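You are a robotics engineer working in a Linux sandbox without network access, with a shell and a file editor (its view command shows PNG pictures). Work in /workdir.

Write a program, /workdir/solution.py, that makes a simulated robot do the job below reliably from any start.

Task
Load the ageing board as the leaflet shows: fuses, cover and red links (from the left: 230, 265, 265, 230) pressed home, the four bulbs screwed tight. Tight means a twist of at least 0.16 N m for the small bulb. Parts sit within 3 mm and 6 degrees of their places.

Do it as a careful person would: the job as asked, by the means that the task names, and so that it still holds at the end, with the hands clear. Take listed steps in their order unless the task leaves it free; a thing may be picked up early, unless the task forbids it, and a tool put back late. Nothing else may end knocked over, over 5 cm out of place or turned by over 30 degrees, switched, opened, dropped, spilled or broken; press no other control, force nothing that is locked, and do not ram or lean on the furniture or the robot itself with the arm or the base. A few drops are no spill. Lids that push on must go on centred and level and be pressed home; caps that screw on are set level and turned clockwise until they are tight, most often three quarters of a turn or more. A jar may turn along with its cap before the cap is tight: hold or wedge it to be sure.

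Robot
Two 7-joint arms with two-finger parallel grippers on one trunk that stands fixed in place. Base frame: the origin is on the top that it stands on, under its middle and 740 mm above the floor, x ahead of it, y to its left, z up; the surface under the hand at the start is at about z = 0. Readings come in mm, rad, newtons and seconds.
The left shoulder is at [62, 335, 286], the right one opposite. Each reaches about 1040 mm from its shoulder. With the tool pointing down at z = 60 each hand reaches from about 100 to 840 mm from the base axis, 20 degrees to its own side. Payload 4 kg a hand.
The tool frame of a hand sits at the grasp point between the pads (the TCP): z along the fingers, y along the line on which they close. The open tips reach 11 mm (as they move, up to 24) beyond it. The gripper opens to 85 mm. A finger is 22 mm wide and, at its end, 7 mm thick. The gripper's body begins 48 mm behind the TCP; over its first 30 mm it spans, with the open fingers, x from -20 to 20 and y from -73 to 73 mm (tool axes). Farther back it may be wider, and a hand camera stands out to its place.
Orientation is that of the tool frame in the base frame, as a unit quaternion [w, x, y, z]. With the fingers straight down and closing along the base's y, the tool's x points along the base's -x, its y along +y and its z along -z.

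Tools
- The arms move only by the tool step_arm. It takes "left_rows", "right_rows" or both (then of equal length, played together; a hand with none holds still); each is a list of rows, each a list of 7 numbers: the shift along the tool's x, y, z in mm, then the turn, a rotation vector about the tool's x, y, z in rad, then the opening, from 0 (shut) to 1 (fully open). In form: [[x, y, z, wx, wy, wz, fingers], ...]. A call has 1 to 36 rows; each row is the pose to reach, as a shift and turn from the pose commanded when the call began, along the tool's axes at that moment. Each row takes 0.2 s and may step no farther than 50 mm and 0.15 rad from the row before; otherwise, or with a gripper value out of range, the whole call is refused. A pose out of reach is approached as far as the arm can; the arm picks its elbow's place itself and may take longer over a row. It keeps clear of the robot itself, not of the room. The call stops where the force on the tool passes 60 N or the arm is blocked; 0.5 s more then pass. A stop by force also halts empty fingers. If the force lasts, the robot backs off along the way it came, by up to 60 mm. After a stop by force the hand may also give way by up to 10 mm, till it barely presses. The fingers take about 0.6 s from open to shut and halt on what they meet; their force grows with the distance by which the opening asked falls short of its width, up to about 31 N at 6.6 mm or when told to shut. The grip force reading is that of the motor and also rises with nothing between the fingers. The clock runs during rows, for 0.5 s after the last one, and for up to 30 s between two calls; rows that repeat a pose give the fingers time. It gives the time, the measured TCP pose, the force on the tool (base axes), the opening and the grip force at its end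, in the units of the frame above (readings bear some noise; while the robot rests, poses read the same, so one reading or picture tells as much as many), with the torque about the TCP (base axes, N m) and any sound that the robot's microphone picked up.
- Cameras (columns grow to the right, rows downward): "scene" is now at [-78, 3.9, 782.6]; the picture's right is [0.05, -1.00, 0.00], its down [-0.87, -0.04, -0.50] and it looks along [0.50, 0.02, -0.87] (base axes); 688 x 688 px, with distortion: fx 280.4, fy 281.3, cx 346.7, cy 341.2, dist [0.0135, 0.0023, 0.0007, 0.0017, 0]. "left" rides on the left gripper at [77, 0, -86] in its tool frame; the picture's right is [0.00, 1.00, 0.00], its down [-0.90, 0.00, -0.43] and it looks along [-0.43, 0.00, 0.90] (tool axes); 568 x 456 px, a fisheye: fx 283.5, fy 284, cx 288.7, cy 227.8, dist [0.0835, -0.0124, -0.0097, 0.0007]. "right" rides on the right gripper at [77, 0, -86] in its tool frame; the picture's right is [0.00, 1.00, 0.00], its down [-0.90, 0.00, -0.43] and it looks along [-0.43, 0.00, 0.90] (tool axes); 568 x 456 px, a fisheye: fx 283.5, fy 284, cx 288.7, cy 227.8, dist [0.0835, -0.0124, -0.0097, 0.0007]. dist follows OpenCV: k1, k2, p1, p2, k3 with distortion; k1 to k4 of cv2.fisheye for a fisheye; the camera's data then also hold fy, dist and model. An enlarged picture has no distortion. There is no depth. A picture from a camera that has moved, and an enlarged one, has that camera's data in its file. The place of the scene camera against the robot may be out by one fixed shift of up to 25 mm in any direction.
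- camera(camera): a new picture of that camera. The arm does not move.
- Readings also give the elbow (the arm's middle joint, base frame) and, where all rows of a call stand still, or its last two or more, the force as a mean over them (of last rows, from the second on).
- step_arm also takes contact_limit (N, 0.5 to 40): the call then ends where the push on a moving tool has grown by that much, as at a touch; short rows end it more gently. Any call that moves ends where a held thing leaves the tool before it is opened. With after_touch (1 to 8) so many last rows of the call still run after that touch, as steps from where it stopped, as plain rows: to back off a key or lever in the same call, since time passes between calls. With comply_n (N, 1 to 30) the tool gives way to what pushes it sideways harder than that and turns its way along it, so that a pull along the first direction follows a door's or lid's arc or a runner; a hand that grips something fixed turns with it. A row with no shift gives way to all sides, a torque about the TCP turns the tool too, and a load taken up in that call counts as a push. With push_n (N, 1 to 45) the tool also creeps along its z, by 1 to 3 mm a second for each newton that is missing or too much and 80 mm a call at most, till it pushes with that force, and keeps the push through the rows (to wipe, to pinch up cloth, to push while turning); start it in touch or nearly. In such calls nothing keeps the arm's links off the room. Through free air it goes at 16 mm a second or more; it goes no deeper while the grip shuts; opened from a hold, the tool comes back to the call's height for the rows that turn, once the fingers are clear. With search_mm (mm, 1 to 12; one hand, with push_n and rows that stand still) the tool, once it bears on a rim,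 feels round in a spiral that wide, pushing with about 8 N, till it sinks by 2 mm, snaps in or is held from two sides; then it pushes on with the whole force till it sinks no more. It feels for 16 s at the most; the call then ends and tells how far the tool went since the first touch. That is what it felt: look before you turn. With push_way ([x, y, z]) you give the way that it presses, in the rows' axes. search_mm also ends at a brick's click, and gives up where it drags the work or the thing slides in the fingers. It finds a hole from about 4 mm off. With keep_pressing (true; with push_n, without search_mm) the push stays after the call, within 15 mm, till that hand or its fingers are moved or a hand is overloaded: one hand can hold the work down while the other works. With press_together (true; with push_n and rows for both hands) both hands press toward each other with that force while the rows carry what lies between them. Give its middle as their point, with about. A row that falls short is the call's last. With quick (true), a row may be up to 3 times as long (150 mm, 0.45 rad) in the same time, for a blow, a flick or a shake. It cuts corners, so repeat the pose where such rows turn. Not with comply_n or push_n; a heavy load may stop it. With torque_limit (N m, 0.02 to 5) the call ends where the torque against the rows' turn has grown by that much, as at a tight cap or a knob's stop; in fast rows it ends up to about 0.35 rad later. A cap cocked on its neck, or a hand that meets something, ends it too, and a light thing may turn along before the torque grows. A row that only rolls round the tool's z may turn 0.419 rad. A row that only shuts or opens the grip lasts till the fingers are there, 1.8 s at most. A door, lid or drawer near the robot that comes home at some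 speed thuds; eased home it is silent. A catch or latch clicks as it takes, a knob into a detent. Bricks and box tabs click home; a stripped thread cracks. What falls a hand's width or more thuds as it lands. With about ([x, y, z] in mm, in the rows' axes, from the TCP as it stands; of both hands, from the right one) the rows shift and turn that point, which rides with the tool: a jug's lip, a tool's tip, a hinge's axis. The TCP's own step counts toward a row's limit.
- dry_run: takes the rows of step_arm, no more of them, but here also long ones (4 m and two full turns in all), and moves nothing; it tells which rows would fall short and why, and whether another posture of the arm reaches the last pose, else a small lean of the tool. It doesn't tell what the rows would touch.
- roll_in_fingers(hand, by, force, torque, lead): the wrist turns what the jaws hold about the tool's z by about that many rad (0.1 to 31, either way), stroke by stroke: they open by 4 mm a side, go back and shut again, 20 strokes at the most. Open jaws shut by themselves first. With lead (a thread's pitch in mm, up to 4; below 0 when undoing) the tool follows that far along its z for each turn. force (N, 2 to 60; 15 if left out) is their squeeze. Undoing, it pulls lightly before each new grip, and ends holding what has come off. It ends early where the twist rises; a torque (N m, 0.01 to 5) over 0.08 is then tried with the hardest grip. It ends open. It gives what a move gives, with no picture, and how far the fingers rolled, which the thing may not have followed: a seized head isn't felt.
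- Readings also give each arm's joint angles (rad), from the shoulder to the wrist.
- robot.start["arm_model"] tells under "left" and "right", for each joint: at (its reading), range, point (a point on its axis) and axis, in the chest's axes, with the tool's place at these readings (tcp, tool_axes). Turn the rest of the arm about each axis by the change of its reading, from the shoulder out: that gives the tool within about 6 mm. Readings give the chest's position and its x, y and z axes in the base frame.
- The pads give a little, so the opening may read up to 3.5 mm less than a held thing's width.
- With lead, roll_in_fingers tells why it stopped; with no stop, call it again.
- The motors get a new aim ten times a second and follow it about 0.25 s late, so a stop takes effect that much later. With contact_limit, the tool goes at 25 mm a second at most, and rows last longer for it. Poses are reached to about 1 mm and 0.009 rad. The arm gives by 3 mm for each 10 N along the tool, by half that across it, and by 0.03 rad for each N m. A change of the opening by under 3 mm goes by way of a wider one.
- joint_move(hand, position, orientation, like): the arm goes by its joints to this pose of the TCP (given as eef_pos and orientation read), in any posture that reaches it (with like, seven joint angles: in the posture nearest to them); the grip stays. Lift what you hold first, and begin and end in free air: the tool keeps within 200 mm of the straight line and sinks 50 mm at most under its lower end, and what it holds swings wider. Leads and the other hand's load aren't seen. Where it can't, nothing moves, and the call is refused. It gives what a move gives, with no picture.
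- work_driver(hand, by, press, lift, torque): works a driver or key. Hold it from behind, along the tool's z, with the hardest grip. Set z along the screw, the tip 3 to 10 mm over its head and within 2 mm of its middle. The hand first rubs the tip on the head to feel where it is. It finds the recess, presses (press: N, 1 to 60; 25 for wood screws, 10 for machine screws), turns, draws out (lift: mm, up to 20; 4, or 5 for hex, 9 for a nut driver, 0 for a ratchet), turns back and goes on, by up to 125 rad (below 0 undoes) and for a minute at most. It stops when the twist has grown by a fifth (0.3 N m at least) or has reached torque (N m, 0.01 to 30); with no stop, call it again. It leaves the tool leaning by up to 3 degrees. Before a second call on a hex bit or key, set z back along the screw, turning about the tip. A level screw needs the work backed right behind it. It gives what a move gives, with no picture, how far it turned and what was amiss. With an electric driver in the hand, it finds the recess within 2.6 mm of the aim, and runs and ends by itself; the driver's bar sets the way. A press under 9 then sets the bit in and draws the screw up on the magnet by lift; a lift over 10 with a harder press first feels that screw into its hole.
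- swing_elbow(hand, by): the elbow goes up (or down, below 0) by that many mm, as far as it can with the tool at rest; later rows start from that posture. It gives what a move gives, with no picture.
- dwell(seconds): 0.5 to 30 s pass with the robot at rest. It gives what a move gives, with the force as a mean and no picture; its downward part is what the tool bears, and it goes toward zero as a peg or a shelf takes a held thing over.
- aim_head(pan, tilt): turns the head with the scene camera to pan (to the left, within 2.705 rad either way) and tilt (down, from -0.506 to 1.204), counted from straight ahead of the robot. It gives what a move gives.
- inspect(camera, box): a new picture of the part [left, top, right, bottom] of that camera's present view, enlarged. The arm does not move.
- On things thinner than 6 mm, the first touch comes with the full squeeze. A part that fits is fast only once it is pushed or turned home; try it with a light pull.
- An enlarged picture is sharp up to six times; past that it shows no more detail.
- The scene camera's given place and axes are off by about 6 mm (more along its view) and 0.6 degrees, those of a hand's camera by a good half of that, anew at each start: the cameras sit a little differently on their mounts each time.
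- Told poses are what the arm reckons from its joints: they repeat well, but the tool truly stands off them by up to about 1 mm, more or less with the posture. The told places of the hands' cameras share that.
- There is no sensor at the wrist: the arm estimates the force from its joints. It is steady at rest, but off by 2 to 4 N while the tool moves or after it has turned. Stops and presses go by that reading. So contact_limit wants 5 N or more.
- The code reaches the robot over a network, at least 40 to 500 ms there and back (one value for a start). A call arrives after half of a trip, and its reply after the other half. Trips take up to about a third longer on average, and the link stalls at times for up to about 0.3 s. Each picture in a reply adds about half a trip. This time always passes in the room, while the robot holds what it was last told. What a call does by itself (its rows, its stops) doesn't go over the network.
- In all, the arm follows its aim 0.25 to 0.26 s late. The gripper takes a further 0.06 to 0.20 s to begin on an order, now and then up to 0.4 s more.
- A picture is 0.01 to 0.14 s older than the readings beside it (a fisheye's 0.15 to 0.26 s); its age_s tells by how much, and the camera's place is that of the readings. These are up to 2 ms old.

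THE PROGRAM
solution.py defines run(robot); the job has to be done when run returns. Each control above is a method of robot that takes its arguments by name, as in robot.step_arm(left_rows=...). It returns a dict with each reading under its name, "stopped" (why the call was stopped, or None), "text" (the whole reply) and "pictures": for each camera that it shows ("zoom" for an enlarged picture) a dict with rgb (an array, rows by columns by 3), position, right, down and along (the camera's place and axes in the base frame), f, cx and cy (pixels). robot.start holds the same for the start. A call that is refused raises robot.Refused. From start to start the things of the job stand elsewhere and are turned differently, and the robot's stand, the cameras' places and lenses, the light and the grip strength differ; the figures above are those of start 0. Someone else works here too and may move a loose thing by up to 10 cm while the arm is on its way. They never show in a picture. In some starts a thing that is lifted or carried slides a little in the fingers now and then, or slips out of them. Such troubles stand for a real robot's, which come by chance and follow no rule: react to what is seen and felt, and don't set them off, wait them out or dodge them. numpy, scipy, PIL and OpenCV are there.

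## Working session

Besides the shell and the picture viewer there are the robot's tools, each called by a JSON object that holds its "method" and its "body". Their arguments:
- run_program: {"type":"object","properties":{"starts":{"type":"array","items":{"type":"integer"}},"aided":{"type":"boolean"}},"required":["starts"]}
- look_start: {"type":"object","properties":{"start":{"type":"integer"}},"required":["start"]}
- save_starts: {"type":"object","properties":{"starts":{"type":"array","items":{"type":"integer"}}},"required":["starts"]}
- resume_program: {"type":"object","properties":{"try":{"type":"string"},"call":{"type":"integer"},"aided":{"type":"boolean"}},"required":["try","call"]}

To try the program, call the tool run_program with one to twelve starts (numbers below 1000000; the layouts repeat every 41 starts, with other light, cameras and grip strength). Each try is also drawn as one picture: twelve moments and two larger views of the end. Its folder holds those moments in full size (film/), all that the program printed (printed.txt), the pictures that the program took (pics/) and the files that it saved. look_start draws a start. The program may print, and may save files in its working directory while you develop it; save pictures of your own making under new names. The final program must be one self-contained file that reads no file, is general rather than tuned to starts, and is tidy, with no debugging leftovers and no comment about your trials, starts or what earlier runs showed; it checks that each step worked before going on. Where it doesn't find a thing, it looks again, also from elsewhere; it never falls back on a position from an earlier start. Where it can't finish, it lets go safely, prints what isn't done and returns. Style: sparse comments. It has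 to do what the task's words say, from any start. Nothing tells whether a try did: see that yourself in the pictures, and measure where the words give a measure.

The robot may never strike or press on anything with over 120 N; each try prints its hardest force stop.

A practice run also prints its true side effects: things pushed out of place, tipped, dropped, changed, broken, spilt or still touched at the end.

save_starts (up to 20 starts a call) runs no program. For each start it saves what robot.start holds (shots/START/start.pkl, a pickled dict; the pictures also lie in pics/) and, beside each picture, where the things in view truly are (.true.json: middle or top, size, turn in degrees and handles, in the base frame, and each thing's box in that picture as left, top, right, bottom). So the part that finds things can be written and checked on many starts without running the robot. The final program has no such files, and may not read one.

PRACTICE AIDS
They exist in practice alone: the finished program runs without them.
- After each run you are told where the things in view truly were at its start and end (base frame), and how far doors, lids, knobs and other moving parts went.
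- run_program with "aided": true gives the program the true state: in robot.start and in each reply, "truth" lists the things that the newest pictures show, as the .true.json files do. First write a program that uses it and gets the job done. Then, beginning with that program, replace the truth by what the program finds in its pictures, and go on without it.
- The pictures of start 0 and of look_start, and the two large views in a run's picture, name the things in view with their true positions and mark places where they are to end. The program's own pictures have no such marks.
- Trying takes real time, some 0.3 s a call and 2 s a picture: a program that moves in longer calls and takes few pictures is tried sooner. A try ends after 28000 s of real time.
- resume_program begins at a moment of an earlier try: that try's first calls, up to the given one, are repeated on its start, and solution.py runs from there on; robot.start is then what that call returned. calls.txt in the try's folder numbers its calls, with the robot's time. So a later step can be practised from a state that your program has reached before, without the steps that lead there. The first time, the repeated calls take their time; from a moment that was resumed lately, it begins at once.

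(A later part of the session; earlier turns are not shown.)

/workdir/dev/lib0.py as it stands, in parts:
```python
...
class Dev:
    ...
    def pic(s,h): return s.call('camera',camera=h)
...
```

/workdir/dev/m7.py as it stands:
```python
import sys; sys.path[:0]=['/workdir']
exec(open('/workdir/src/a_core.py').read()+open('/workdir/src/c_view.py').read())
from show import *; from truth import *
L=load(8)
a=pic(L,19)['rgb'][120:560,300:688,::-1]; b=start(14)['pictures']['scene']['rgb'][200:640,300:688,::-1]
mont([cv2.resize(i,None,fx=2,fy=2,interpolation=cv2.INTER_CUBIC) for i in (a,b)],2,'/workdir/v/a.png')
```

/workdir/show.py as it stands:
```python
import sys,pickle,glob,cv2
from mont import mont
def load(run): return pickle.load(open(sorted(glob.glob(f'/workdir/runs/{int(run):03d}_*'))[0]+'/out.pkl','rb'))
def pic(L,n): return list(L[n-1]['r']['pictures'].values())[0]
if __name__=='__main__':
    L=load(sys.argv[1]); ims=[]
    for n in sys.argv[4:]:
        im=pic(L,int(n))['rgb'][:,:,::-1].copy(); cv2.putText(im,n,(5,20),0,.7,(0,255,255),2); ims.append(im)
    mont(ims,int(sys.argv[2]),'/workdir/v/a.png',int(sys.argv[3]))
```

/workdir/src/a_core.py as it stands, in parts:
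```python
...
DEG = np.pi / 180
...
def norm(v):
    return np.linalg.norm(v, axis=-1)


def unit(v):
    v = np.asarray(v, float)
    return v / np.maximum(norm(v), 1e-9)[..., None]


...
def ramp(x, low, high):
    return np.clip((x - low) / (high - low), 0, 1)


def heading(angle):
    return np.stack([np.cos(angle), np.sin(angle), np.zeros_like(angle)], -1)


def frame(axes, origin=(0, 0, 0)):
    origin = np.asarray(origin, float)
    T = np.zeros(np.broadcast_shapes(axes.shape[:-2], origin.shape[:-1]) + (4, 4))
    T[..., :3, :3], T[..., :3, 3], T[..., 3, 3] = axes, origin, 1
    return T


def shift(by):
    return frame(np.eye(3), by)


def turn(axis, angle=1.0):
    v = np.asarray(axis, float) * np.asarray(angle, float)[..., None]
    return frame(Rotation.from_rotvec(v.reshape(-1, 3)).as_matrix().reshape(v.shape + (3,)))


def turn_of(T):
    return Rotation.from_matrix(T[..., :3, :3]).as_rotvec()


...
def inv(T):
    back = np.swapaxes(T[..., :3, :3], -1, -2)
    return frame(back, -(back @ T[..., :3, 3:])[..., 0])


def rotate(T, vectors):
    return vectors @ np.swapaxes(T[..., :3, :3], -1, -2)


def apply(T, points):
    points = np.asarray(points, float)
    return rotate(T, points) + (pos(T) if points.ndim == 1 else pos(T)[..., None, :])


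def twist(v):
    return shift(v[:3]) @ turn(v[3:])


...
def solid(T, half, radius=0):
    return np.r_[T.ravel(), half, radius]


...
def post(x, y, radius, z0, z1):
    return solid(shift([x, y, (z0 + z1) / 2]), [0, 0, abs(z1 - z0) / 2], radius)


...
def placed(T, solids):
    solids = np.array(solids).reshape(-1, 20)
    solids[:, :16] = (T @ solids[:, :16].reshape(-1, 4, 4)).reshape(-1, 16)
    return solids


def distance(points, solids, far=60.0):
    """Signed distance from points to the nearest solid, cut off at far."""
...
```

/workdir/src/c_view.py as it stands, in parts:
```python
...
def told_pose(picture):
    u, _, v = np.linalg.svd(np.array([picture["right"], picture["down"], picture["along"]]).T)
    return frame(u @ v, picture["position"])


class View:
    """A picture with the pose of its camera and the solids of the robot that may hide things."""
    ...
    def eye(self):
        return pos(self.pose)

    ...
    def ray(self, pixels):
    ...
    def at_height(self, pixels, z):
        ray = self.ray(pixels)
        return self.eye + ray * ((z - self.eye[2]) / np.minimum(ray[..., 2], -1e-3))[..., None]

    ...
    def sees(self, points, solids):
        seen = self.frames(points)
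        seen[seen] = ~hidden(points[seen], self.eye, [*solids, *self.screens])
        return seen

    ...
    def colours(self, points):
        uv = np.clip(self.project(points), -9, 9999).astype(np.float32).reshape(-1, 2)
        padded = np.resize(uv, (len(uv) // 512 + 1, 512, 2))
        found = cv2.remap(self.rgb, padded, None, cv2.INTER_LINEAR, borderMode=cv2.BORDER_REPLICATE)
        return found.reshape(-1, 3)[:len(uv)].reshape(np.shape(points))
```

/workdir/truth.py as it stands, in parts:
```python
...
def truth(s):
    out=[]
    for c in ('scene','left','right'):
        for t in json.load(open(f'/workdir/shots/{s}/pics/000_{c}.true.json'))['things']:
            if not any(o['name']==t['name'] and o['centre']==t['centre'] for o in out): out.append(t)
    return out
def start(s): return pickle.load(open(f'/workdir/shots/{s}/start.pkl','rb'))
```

View /workdir/v/a.png

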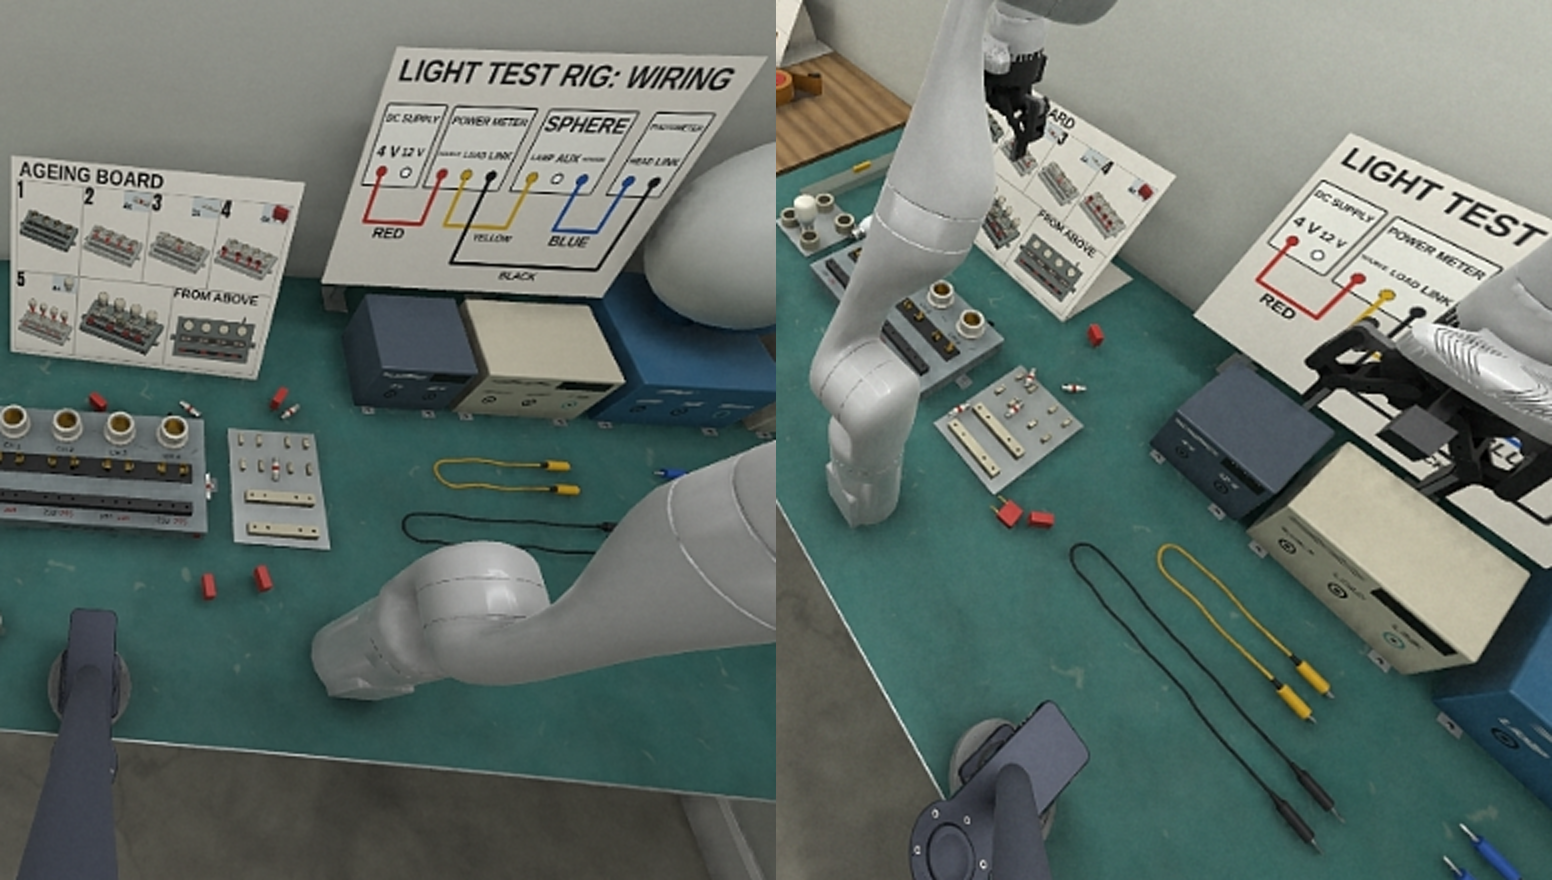

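```bash
cd /workdir && cat >> dev/m7.py <<'E'
np.set_printoptions(suppress=True,precision=0,linewidth=200)
pa=pic(L,19); pb=start(14)['pictures']['scene']
A=View(pa,shift([-295,-20,0])@told_pose(pa)); B=View(pb,told_pose(pb))
ua=lambda u,v:np.array([u/2+300,v/2+120])-.25; ub=lambda u,v:np.array([(u-776)/2+300,v/2+200])-.25
o=B.at_height(ub(993,492),6)-[-89.5,-347.5,6]; print('board14',o); B.pose=shift(-o)@B.pose
o=A.at_height(ua(330,549),6)-[-89.5,-347.5,6]; print(o); A.pose=shift(-o)@A.pose
def tri(obs):
    M=[np.eye(3)-np.outer(d,d) for d in (v.ray(np.array(u,float)) for v,u in obs)]
    return np.linalg.solve(sum(M),sum(m@v.eye for m,(v,u) in zip(M,obs)))
for n,a,b in [('sign tl',(397,46),(1349,133)),('sign bl',(321,283),(1193,318)),('blue back l',(366,294),(1240,360)),('blue front l',(381,370),(1176,412)),('blue front r',(480,374),(1274,492)),('beige front r',(626,384),(1475,661)),('beige back r',(591,304),(1531,572))]:
    print(n,tri([(A,ua(*a)),(B,ub(*b))]))
print('blue foot',A.at_height(ua(353,403),0),B.at_height(ub(1150,445),0),'table back',A.at_height(ua(310,283),0),'front',A.at_height(ua(400,765),0),'left',B.at_height(ub(790,172),0),'sign foot',A.at_height(ua(324,310),0), 'leads',A.at_height(ua(403,525),0),A.at_height(ua(435,472),0),B.at_height(ub(1072,548),0))
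def hv(n): p=pic(L,n); return View(p,told_pose(p))
k=456/500; V13,V15,V17=hv(13),hv(15),hv(17); A.pose=shift([295,20,0])@A.pose
u13=lambda u,v:np.array([u,v-500])*k; u15=lambda u,v:np.array([u-622,v-500])*k; u17=lambda u,v:np.array([u-1244,v-500])*k
Lf=inv(shift([605,-41,0])@turn(Z,-4*DEG))
print('leaflet',apply(Lf,A.at_height(ua(259,379),0)),apply(Lf,A.at_height(ua(11,353),0)),apply(Lf,tri([(A,ua(304,182)),(V13,u13(97,851))])),apply(Lf,V13.at_height(u13(128,604),0)),apply(Lf,V13.at_height(u13(293,573),0)))
print('sphere',tri([(A,ua(745,232)),(V17,u17(1566,902))])-[295,20,0])
print('mast plate',tri([(A,ua(116,611)),(V15,u15(935,790))]),tri([(A,ua(71,609)),(V15,u15(902,765))]),'foot',A.at_height(ua(47,682),20),A.at_height(ua(131,686),20),V15.at_height(u15(940,711),0))
B.pose=told_pose(pb)
for z in(60,100,140): print(z,B.at_height(ub(1050,700),z),B.at_height(ub(1091,752),z),B.at_height(ub(1008,778),z))
print('base',A.at_height(ua(311,655),0),V15.at_height(u15(1115,622),0),V17.at_height(u17(1330,610),0))
E
python3 dev/m7.py
```

```text
board14 [305. 578.   0.]
[ 2. 18.  0.]
sign tl [ 410. -344.  412.]
sign bl [ 312. -345.  118.]
blue back l [ 322. -428.   92.]
blue front l [ 169. -426.   90.]
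blue front r [ 165. -564.   99.]
beige front r [ 169. -776.   91.]
beige back r [ 319. -775.   95.]
blue foot [ 168. -420.   -0.] [ 161. -429.    0.] table back [ 434. -380.   -0.] front [-351. -396.    0.] left [ 41. 485.   0.] sign foot [ 368. -398.    0.] leads [ -42. -460.    0.] [  49. -525.    0.] [ -51. -462.    0.]
leaflet [ -90. -216.    0.] [-95. 212.   0.] [  54. -208.  264.] [  89. -212.    0.] [-103. -214.    0.]
sphere [ 299. -846.  248.]
mast plate [ 60. -31. 152.] [ 71.  24. 101.] foot [ 0. 53. 20.] [  3. -52.  20.] [ 47. -37.   0.]
60 [90. 24. 60.] [ 93. -28.  60.] [10.  5. 60.]
100 [ 80.  27. 100.] [ 82. -22. 100.] [  3.   9. 100.]
140 [ 69.  30. 140.] [ 72. -17. 140.] [ -3.  13. 140.]
base [  61. -286.    0.] [ 110. -342.    0.] [ 102. -290.    0.]
```

```bash
cd /workdir && cat > src/b_models.py <<'E'
# ---------------------------------------------------------------- shapes

# Colour weights that are higher inside an edge than outside it; PALE takes any contrast.
RED, YELLOW, LIGHT, PALE = np.array([[1, -.5, -.5], [.5, .5, -1], [.6, .2, .2], [0, 0, 0]])


def edge(points, along, out, tone, faces, radius=0):
    """Edge samples; they show where just one of the two faces looks at the camera."""
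    columns = np.broadcast_arrays(points, along, out, tone, faces[0], faces[1], np.full(3, radius))
    return np.stack(columns, -2).reshape(-1, 7, 3).astype(float)


def line(a, b, count):
    a, b = np.array(a, float), np.array(b, float)
    return a + (np.arange(count)[:, None] + 0.5) / count * (b - a), unit(b - a)


def compass(count):
    return heading(np.arange(count) * 2 * np.pi / count)


def disc(x, y, z, radius, tone, count=16):
    out = compass(count)
    return edge([x, y, z] + radius * out, np.cross(Z, out), out, tone, (Z, 0 * Z))


def panel(corners, tone, step):
    corners = np.array(corners, float)
    face = unit(np.cross(corners[1] - corners[0], corners[2] - corners[1]))
    sides = [line(a, b, int(norm(b - a) / step) + 2) for a, b in zip(corners, np.roll(corners, -1, 0))]
    return np.vstack([edge(p, t, np.cross(t, face), tone, (face, 0 * Z)) for p, t in sides])


def block_outline(middle, half, radius, tone, step):
    half, axes, edges = np.array(half) - radius, np.eye(3), []
    for k, s, t in itertools.product(range(3), (-1, 1), (-1, 1)):
        a, b = s * axes[k - 1], t * axes[k - 2]
        points, along = line((a + b - axes[k]) * half, (a + b + axes[k]) * half, int(2 * half[k] / step) + 1)
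        edges.append(edge(points + middle, along, a + b, tone, (a, b), radius))
    return np.vstack(edges)


def lathe_outline(profile, tone, step, count=24):
    """Outline of a convex body turned about z, from (radius, z) pairs going upward."""
    out, profile = compass(count), np.array(profile, float)
    rings = [r * out + z * Z for r, z in profile]
    slopes = unit(np.diff(profile, axis=0))
    faces = [dz * out - dr * Z for dr, dz in slopes]
    edges = [edge(ring, np.cross(Z, out), a + b, tone, (a, b)) for ring, a, b in zip(rings[1:], faces, faces[1:])]
    for k, face in enumerate(faces):
        if slopes[k, 1] > 0.3:
            sides = [rotate(turn(Z, s * np.pi / count), face) for s in (-1, 1)]
            n = int(norm(profile[k + 1] - profile[k]) / step) + 1
            points = rings[k] + ((np.arange(n) + 0.5) / n)[:, None, None] * (rings[k + 1] - rings[k])
            edges.append(edge(points, unit(rings[k + 1] - rings[k]), face, tone, sides))
    return np.vstack(edges)


def fuse_outline():
    out = compass(14)
    arcs = [edge(5 * out + 3 * s * Z, np.cross(Z, out), s * Z, RED, (out, 0 * Z)) for s in (-1, 1)]
    sides = [lathe_outline([(5.1, low), (5.1, high)], tone, 2.5)
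             for low, high, tone in ((-18, -3.5, PALE), (-2.5, 2.5, RED), (3.5, 18, PALE))]
    return np.vstack(arcs + sides)


# The rig's frame: on the bench under the middle of the fuse strip, y along it toward channel 1.
CHANNELS = (120, 40, -40, -120)
VOLTS = (230, 265, 265, 230)
BAR_X, SOCKET_X = -58, 62
CUPS = [(-5 + a, 280 + b) for a in (-42, 42) for b in (-40, 40)]
BOARD, STRIP = box(-88, 98, -170, 170, 0, 30), box(-15.25, 15.25, -149.4, 149.4, 30, 35)
BAR, TRAY, PLATE = box(-66, -50, -147, 147, 30, 46), box(-90, 100, -348, -212, 0, 6), box(-68, 58, 219, 341, 0, 6)
BENCH = box(-360, 440, -2000, 490, -50, 0)
RIG = [BENCH, BOARD, STRIP, BAR, TRAY, PLATE, box(-12, 12, -192, 192, 0, 2), box(98, 124, -129, -117, 0, 20),
       *[post(0, y, 4.5, 0, 4.5) for y in (-184, 184)],
       *[post(SOCKET_X, y, r, 30, z) for y in CHANNELS for r, z in ((20, 61), (23, 36))],
       *[box(x - 1.3, x + 1.3, y + d - 3.5, y + d + 3.5, 35, 50.7) for y in CHANNELS for d in (-14.5, 14.5) for x in (-7, 7)],
       *[box(-4, 4, y + d - 1, y + d + 1, 35, 46) for y in CHANNELS for d in (-21, 21)],
       *[box(x - 8, x + 8, -329, -231, 6, 21) for x in (-70, -20)],
       *[box(x + a, x + b, y - 3, y + 3, 6, z) for x in (33, 77) for y in (-330, -302, -258, -230)
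         for a, b, z in ((-8.5, -5.7, 17.5), (-5.7, 5.7, 15), (5.7, 8.5, 17.5))],
       *[post(x, y, 19.5, 6, 30) for x, y in CUPS]]
SURROUNDS = [box(160, 325, -1300, -420, 0, 100), box(440, 600, -2000, 2000, 0, 1500), post(280, -920, 190, 60, 440),
             solid(shift([375, -750, 265]) @ turn(Y, 18.4 * DEG), [22, 415, 165]), box(300, 420, -420, -365, 0, 130)]
RIG_OUTLINE = np.vstack([
    *[disc(BAR_X, y + d, 46, 2.3, -LIGHT, 8) for y in CHANNELS for d in (-19, 0, 19)],
    *[disc(x, y + d, 21, 2.4, -LIGHT, 8) for x in (-70, -20) for y in (-312, -248) for d in (-9.5, 9.5)],
    *[disc(SOCKET_X, y, 61, 15.6, YELLOW - LIGHT / 2, 20) for y in CHANNELS],
    *[block_outline(pos(s[:16].reshape(4, 4)), s[16:19], r, tone, 20)
      for s, r, tone in ((BOARD, 1.5, LIGHT), (STRIP, 0.5, -LIGHT), (BAR, 0, -LIGHT), (TRAY, 0.5, LIGHT))]])

LEAFLET = [solid(shift([-21, 0, 132]) @ turn(Y, 29.6 * DEG), [4, 213, 155]), box(-60, 98, -213, 213, 0, 60),
           box(0, 98, -213, 213, 0, 170)]
LEAFLET_OUTLINE = panel([(-96, 210, 1), (-96, -210, 1), (54, -210, 264), (54, 210, 264)], LIGHT, 45)

MAST = [post(0, 0, 58, 0, 110), box(-60, 88, -32, 32, 60, 140), rod(100 * Z, 760 * Z - 110 * X, 28)]


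def tip_reach(gap):
    """How far the fingertips reach beyond the TCP at an opening."""
    return np.sqrt(57.5 ** 2 - (gap / 2 - 5.5) ** 2) - 33.4


def pads(gap):
    tip, y = tip_reach(gap), gap / 2
    return [box(-x, x, s * y, s * (y + 7), tip - 38, tip - back) for s in (-1, 1) for x, back in ((11, 0),)]


def knuckles(gap):
    tip, y = tip_reach(gap), gap / 2
    steps = ((8, 7, 13, 10, 38), (14, 4, 21, 34, 58))
    return [box(-x, x, s * (y + y0), s * (y + y1), tip - z1, tip - z0) for s in (-1, 1) for x, y0, y1, z0, z1 in steps]


HAND = [box(-20, 20, -73, 73, -95, -40), post(0, 0, 45, -150, -62), box(30, 97, -18, 18, -125, -68),
        box(30, 78, -48, 48, -200, -145), post(0, 0, 50, -360, -150)]


E
cat > src/d_fit.py <<'E'
def redness(c):
    other = np.maximum(c[..., 1], c[..., 2])
    return ramp((c[..., 0] - other) / (c[..., 0] + other + 10), 0.08, 0.22) * (1 - yellowness(c))


def yellowness(c):
    return ramp((c[..., 1] - c[..., 2]) / (c[..., 0] + 20), 0.15, 0.3) * (c[..., 0] > c[..., 1])


def paleness(c):
    return ramp(c.min(-1) / (c.max(-1) + 1), 0.66, 0.78) * ramp(c.min(-1), 35, 60)


def contrast(inner, outer, tone):
    step = inner - outer
    return np.where(tone.any(-1), dot(step, tone), norm(step)) / (inner.mean(-1) + outer.mean(-1) + 30) * 2


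def outline(edges, poses, eye):
    """The edge samples that show from an eye: pose index, point, tangent, outward normal and tone."""
    sight = unit(apply(inv(poses), eye)[:, None] - edges[:, 0])
    painted = 0.25 * ~edges[:, 5].any(1)
    index, sample = np.nonzero((dot(sight, edges[:, 4]) > painted) != (dot(sight, edges[:, 5]) > 0))
    point, along, out, tone, _, _, radius = edges[sample].transpose(1, 0, 2)
    normal = unit(np.cross(along, sight[index, sample]))
    normal *= np.sign(dot(normal, out))[:, None]
    turned = np.stack([point + radius * normal, along, normal], 1) @ poses[index, :3, :3].transpose(0, 2, 1)
    return index, turned[:, 0] + pos(poses)[index], turned[:, 1], turned[:, 2], tone


def likeness(edges, poses, views, width):
    """For each pose, how well the pictures show that outline, from 0 to 1."""
    total = np.zeros(len(poses))
    for view, first in itertools.product(views, range(0, len(poses), 1000)):
        some = poses[first:first + 1000]
        index, point, _, normal, tone = outline(edges, some, view.eye)
        normal *= max(width, 1.2 * view.grain(pos(some[0])))
        inner, outer = view.colours(point - normal), view.colours(point + normal)
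        kind = np.select([(tone == RED).all(1), (tone == YELLOW).all(1)], [redness(inner), yellowness(inner)], paleness(inner))
        score = kind * np.sqrt(ramp(contrast(inner, outer, tone), 0.04, 0.5))
        total[first:first + 1000] += np.bincount(index, score, len(some)) / (np.bincount(index, None, len(some)) + 1e-9)
    return total / max(len(views), 1)


def match(edges, pose, view, reach, solids):
    """Finds edges near an outline. Gives model points, the planes through the camera on which they
    were seen, and a weight that is 0 where no edge was found."""
    _, point, along, normal, tone = outline(edges, pose[None], view.eye)
    seen = view.sees(point + normal, solids)
    if not seen.any():
        return np.zeros((0, 3)), np.zeros((0, 3)), np.zeros(0)
    point, along, normal, tone = point[seen], along[seen], normal[seen], tone[seen]
    grain = view.grain(point.mean(0))
    reach = max(reach, 2.5 * grain)
    offsets, step = np.linspace(-reach, reach, 25, retstep=True)
    spots, half = point[:, None] + offsets[:, None] * normal[:, None], max(step, 0.8 * grain) * normal[:, None]
    inner, outer = view.colours(spots - half), view.colours(spots + half)
    rise = contrast(inner, outer, tone[:, None])
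    slope = rise * (inner.mean(-1) + outer.mean(-1) + 30)
    peak = (slope[:, 1:-1] >= slope[:, :-2]) & (slope[:, 1:-1] > slope[:, 2:])
    merit = peak * np.sqrt(ramp(rise[:, 1:-1], 0.04, 0.5))
    k, rows = (merit * (1 - 0.5 * (offsets[1:-1] / reach) ** 2)).argmax(1), np.arange(len(point))
    a, b, c = (slope[rows, k + d] for d in range(3))
    offset = offsets[k + 1] + step * np.clip((a - c) / np.minimum(2 * (a - 2 * b + c), -1e-9), -0.5, 0.5)
    plane = unit(np.cross(along, point + offset[:, None] * normal - view.eye))
    return apply(inv(pose), point), plane @ view.pose[:3, :3], np.minimum(2 * merit[rows, k], 1)


def misfit(matches, pose, cameras):
    return np.concatenate([dot(apply(inv(camera) @ pose, points), planes) for (points, planes, _), camera in zip(matches, cameras)])


def adjust(errors, weight, noise, spread, start):
    """Robust least squares; spread is each unknown's expected size, 0 where it is fixed."""
    spread = np.array(spread, float)
    free = np.flatnonzero(spread)
    now, steps = errors(start), np.diag(spread)[free]
    slopes = np.stack([(errors(start + 1e-4 * s) - now) * 1e4 for s in steps], 1)
    change = np.zeros(len(free))
    for slack in (8, 5, 3, 2, 1.5, 1, 1):
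        w = weight / noise ** 2 / (1 + ((now + slopes @ change) / (slack * noise)) ** 2) ** 1.5
        change = np.linalg.solve(slopes.T * w @ slopes + np.eye(len(free)), -slopes.T @ (w * now) - start[free] / spread[free])
    return start + change @ steps


def fit(edges, guess, views, reaches, spread, solids, axes=None):
    """Moves a pose till its outline lies on the pictures' edges, free along and about the given axes
    as far as spread says. Gives the pose and, per view, the share of the outline that agrees."""
    pivot = frame(np.eye(3) if axes is None else axes[:3, :3], pos(guess))
    cameras, change = [view.pose for view in views], np.zeros(6)

    def moved(v):
        return pivot @ twist(v) @ inv(pivot) @ guess

    for reach in reaches:
        matches = [match(edges, moved(change), view, reach, solids) for view in views]
        grains = [view.grain(apply(guess, m[0].mean(0))) if len(m[0]) else 1 for view, m in zip(views, matches)]
        counts = [len(m[0]) for m in matches]
        noise, weight = np.repeat(0.15 + 0.5 * np.array(grains), counts), np.concatenate([m[2] for m in matches])
        change = adjust(lambda v: misfit(matches, moved(v), cameras), weight, noise, spread, change)
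    agree = (abs(misfit(matches, moved(change), cameras)) < 2 * noise) * (weight > 0)
    return moved(change), np.array([a.mean() if len(a) > 7 else np.nan for a in np.split(agree, np.cumsum(counts)[:-1])])


def plan_view(view, pose, xs, ys, z):
    points = apply(pose, np.stack(np.meshgrid(xs, ys, z, indexing="ij"), -1).reshape(-1, 3))
    return view.colours(points).reshape(len(xs), len(ys), 3)


def find_rig(view, yaws, around, span, step=5):
    """Correlates a plan of the rig with the picture. Gives the score and the rig's pose."""
    xs, ys = np.arange(-110, 121, step), np.arange(-365, 211, step)
    points = np.stack(np.meshgrid(xs, ys, 0, indexing="ij"), -1)[:, :, 0]
    plan = np.zeros(points.shape[:2], np.float32)
    sockets = [[post(SOCKET_X, y, radius, 0, 60) for y in CHANNELS] for radius in (22, 14)]
    for solids, z, shade in (([BOARD, TRAY], 3, 0.5), ([STRIP, BAR], 33, 0), (sockets[0], 3, 1), (sockets[1], 3, 0.3)):
        plan[distance(points + z * Z, solids) < 0] = shade
    plan, ticks, best = cv2.GaussianBlur(plan, (0, 0), 1), np.arange(-span, span, step), (-1, None)
    for yaw in yaws:
        pose = shift([around[0], around[1], 0]) @ turn(Z, yaw)
        red = cv2.GaussianBlur(plan_view(view, pose, ticks, ticks, 38)[..., 0], (0, 0), 1)
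        _, score, _, (j, i) = cv2.minMaxLoc(cv2.matchTemplate(red, plan, cv2.TM_CCOEFF_NORMED))
        if score > best[0]:
            best = score, pose @ shift([ticks[i] - xs[0], ticks[j] - ys[0], 0])
    return best


def find_leaflet(view, rig, solids):
    x, y, yaw = np.mgrid[150:420:12, -400:400:16, -30:31:4].reshape(3, -1)
    poses = rig @ shift(np.c_[x, y, 0 * x]) @ turn(Z, yaw * DEG)
    guess = poses[likeness(LEAFLET_OUTLINE, poses, [view], 10).argmax()]
    return fit(LEAFLET_OUTLINE, guess, [view], (16, 10, 6), (20, 20, 0, 0, 0, 0.1), solids)


E
cat > build.py <<'E'
import glob,sys
src=''.join(open(f).read() for f in sorted(glob.glob('/workdir/src/*.py'))).rstrip()+'\n'
open('/workdir/sol.py','w').write(src)
if len(sys.argv)>1:
    open('/workdir/solution.py','w').write(src+''.join('\n\n'+open(f'/workdir/dev/{a}.py').read() for a in sys.argv[1:] if a!='final'))
E
python3 build.py; cat > dev/t1.py <<'E'
import sys,time; sys.path[:0]=['/workdir']
from sol import *; from truth import *
np.set_printoptions(suppress=True,precision=2,linewidth=200)
for s in range(0,41,3):
    p=start(s)['pictures']['scene']; v=View(p,told_pose(p)); t=time.time()
    sc,rig=find_rig(v,np.arange(0,360,4)*DEG,(300,200),850); t1=time.time()
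    r2,a=fit(RIG_OUTLINE,rig,[v],(10,6),(20,20,0,0,0,.1),placed(rig,RIG)); t2=time.time()
    lf,b=find_leaflet(v,r2,[]); T=[t for t in truth(s) if 'leaflet' in t['name']]
    print(s,round(sc,2),pos(rig)[:2],pos(r2)[:2].round(),round(turn_of(r2)[2]/DEG,1),a,'|',(pos(lf)-T[0]['centre'])[:2].round() if T else '',round(turn_of(lf)[2]/DEG-90-T[0]['yaw']) if T else '',b,round(t1-t,1),round(t2-t1,2),round(time.time()-t2,1))
E
python3 dev/t1.py
```

```text
0 0.74 [305. -25.] [311. -23.] -2.0 [0.44] | [21. 14.] 1 [0.66] 3.3 0.05 1.6
3 0.65 [300. -30.] [304. -32.] -0.6 [0.68] | [12.  0.] -1 [0.71] 2.3 0.03 1.0
6 0.48 [-190.  185.] [-199.  183.] -179.3 [0.03] | [-868. -602.] -151 [0.14] 2.6 0.03 1.1
9 0.8 [295. -80.] [298. -87.] 0.1 [0.84] | [ 5. -7.] 0 [0.79] 2.7 0.03 1.1
12 0.67 [250. -70.] [254. -71.] -0.6 [0.45] | [12. 13.] 0 [0.58] 2.5 0.02 1.1
15 0.71 [307.88 169.38] [308. 169.] -1.9 [0.51] | [17.  1.] -1 [0.66] 2.7 0.03 1.1
18 0.63 [259.47 -92.89] [260. -95.] -1.9 [0.44] | [ 20. -11.] 0 [0.53] 2.3 0.03 1.0
21 0.68 [245. -60.] [249. -63.] -0.3 [0.8] | [ 9. 15.] 0 [0.58] 3.1 0.03 1.4
24 0.74 [252.21 233.41] [251. 234.] -3.2 [0.55] | [7. 4.] -1 [0.66] 2.9 0.03 1.1
27 0.7 [290. -70.] [294. -71.] -0.2 [0.65] | [-0.  8.] 0 [0.84] 2.9 0.03 1.1
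30 0.72 [289.64 -19.81] [288. -27.] -2.0 [0.52] | [-5.  2.] -1 [0.92] 3.0 0.03 1.1
33 0.53 [313.5 464.7] [315. 470.] -2.9 [0.38] |   [0.39] 2.7 0.03 1.1
36 0.64 [295. 480.] [298. 487.] 0.6 [0.54] | [ 8. 25.] 2 [0.71] 2.3 0.03 1.1
39 0.74 [290. 160.] [297. 161.] -0.3 [0.63] | [ 6. -2.] -1 [0.53] 2.7 0.03 1.1
```

```bash
cd /workdir && ls -la && cat build.py && cat src/a_core.py
```

```text
total 88
drwxr-xr-x  9 agent agent  4096 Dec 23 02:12 .
drwxr-xr-x 22 root  root   4096 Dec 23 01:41 ..
-rw-r--r--  1 agent agent   301 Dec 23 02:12 build.py
drwxr-xr-x  2 agent agent  4096 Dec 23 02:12 dev
-rw-r--r--  1 agent agent   679 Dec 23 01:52 mont.py
drwxr-xr-x  2 agent agent  4096 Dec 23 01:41 pics
drwxr-xr-x  8 agent agent  4096 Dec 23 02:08 runs
drwxr-xr-x 47 agent agent  4096 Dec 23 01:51 shots
-rw-r--r--  1 agent agent   486 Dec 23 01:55 show.py
-rw-r--r--  1 agent agent 22195 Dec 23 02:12 sol.py
-rw-r--r--  1 agent agent  6650 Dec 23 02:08 solution.py
drwxr-xr-x  2 agent agent  4096 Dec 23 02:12 src
drwxr-xr-x  3 agent agent  4096 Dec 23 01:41 start0
-rw-r--r--  1 agent agent   381 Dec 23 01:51 truth.py
drwxr-xr-x  2 agent agent  4096 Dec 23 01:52 v
import glob,sys
src=''.join(open(f).read() for f in sorted(glob.glob('/workdir/src/*.py'))).rstrip()+'\n'
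open('/workdir/sol.py','w').write(src)
if len(sys.argv)>1:
    open('/workdir/solution.py','w').write(src+''.join('\n\n'+open(f'/workdir/dev/{a}.py').read() for a in sys.argv[1:] if a!='final'))
"""Loads the ageing board: fuses, cover, links, bulbs.

Lengths are in mm and poses are 4 x 4 matrices in the base frame. Parts are found by fitting
their outlines in several pictures; grips and paths are chosen against a model of the bench.
"""
import itertools

import cv2
import numpy as np
from scipy.spatial.transform import Rotation

X, Y, Z = np.eye(3)
DEG = np.pi / 180


class Setback(Exception):
    """A step did not work; the part is looked for and tried again."""


# ---------------------------------------------------------------- geometry

def norm(v):
    return np.linalg.norm(v, axis=-1)


def unit(v):
    v = np.asarray(v, float)
    return v / np.maximum(norm(v), 1e-9)[..., None]


def dot(a, b):
    return (a * b).sum(-1)


def wrap(angle):
    return (angle + np.pi) % (2 * np.pi) - np.pi


def ramp(x, low, high):
    return np.clip((x - low) / (high - low), 0, 1)


def heading(angle):
    return np.stack([np.cos(angle), np.sin(angle), np.zeros_like(angle)], -1)


def frame(axes, origin=(0, 0, 0)):
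    origin = np.asarray(origin, float)
    T = np.zeros(np.broadcast_shapes(axes.shape[:-2], origin.shape[:-1]) + (4, 4))
    T[..., :3, :3], T[..., :3, 3], T[..., 3, 3] = axes, origin, 1
    return T


def shift(by):
    return frame(np.eye(3), by)


def turn(axis, angle=1.0):
    v = np.asarray(axis, float) * np.asarray(angle, float)[..., None]
    return frame(Rotation.from_rotvec(v.reshape(-1, 3)).as_matrix().reshape(v.shape + (3,)))


def turn_of(T):
    return Rotation.from_matrix(T[..., :3, :3]).as_rotvec()


def swing(a, b):
    """The smallest turn that takes direction a to direction b."""
    return turn(unit(np.cross(a, b) + 1e-8 * X), np.arccos(np.clip(dot(a, b), -1, 1)))


def pos(T):
    return T[..., :3, 3]


def inv(T):
    back = np.swapaxes(T[..., :3, :3], -1, -2)
    return frame(back, -(back @ T[..., :3, 3:])[..., 0])


def rotate(T, vectors):
    return vectors @ np.swapaxes(T[..., :3, :3], -1, -2)


def apply(T, points):
    points = np.asarray(points, float)
    return rotate(T, points) + (pos(T) if points.ndim == 1 else pos(T)[..., None, :])


def twist(v):
    return shift(v[:3]) @ turn(v[3:])


# A solid is a row: its pose, three half sizes and a radius that rounds it about its z.

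def solid(T, half, radius=0):
    return np.r_[T.ravel(), half, radius]


def box(x0, x1, y0, y1, z0, z1):
    low, high = np.array([x0, y0, z0]), np.array([x1, y1, z1])
    return solid(shift((low + high) / 2), abs(high - low) / 2)


def post(x, y, radius, z0, z1):
    return solid(shift([x, y, (z0 + z1) / 2]), [0, 0, abs(z1 - z0) / 2], radius)


def rod(a, b, radius):
    return solid(shift((a + b) / 2) @ swing(Z, unit(b - a)), [0, 0, norm(b - a) / 2 + radius], radius)


def placed(T, solids):
    solids = np.array(solids).reshape(-1, 20)
    solids[:, :16] = (T @ solids[:, :16].reshape(-1, 4, 4)).reshape(-1, 16)
    return solids


def distance(points, solids, far=60.0):
    """Signed distance from points to the nearest solid, cut off at far."""
    flat = np.ascontiguousarray(np.reshape(points, (-1, 3)).T, np.float32)
    best = np.full(flat.shape[1], far, np.float32)
    if not best.size:
        return best.reshape(np.shape(points)[:-1])
    low, high = flat.min(1), flat.max(1)
    for row in solids:
        T, half, radius = row[:16].reshape(4, 4), row[16:19], row[19]
        span = abs(T[:3, :3]) @ (half + [radius, radius, 0]) + far
        if (pos(T) - span > high).any() or (pos(T) + span < low).any():
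            continue
        near = np.flatnonzero((abs(flat - np.float32(pos(T))[:, None]) < np.float32(span)[:, None]).all(0))
        q = abs(T[:3, :3].T @ (flat[:, near] - T[:3, 3:])) - half[:, None]
        side = np.hypot(*np.maximum(q[:2], 0)) + np.minimum(q[:2].max(0), 0) - radius
        d = np.hypot(np.maximum(side, 0), np.maximum(q[2], 0)) + np.minimum(np.maximum(side, q[2]), 0)
        best[near] = np.minimum(best[near], d)
    return best.reshape(np.shape(points)[:-1])


def hidden(points, eye, solids, skip=2.5):
    """Which points have a solid between them and the eye."""
    ray = eye - points
    length = norm(ray)
    ray = ray / length[:, None]
    blocked = np.zeros(len(points), bool)
    for row in solids:
        T, half, radius = row[:16].reshape(4, 4), row[16:19], row[19]
        start, way = (points - pos(T)) @ T[:3, :3], ray @ T[:3, :3] + 1e-9
        edge = np.sign(way) * (half + [radius, radius, 0])
        enter, leave = ((-edge - start) / way).max(1), ((edge - start) / way).min(1)
        if radius:
            a, b = dot(way[:, :2], way[:, :2]), dot(way[:, :2], start[:, :2])
            root = np.sqrt(np.maximum(b * b - a * (dot(start[:, :2], start[:, :2]) - radius ** 2), 0))
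            enter, leave = np.maximum(enter, (-b - root) / a), np.minimum(leave, (-b + root) / a)
        blocked |= np.maximum(enter, skip) < np.minimum(leave, length - 30)
    return blocked


def skin(solids, step):
    """Points on the surface of solids, about step apart."""
    points = []
    for row in solids:
        T, half, radius = row[:16].reshape(4, 4), row[16:19], row[19]
        ticks = [np.linspace(-h, h, int(np.ceil(2 * h / step)) + 1) for h in half]
        if radius:
            ring = radius * heading(np.linspace(0, 2 * np.pi, max(12, int(6.3 * radius / step)), endpoint=False))
            own = (ring + ticks[2][:, None, None] * Z).reshape(-1, 3)
            own = np.vstack([own, half[2] * Z, -half[2] * Z])
        else:
            own = np.stack(np.meshgrid(*ticks), -1).reshape(-1, 3)
            own = own[(abs(own) > half - 1e-6).any(1)]
        points.append(apply(T, own))
    return np.vstack(points)
```

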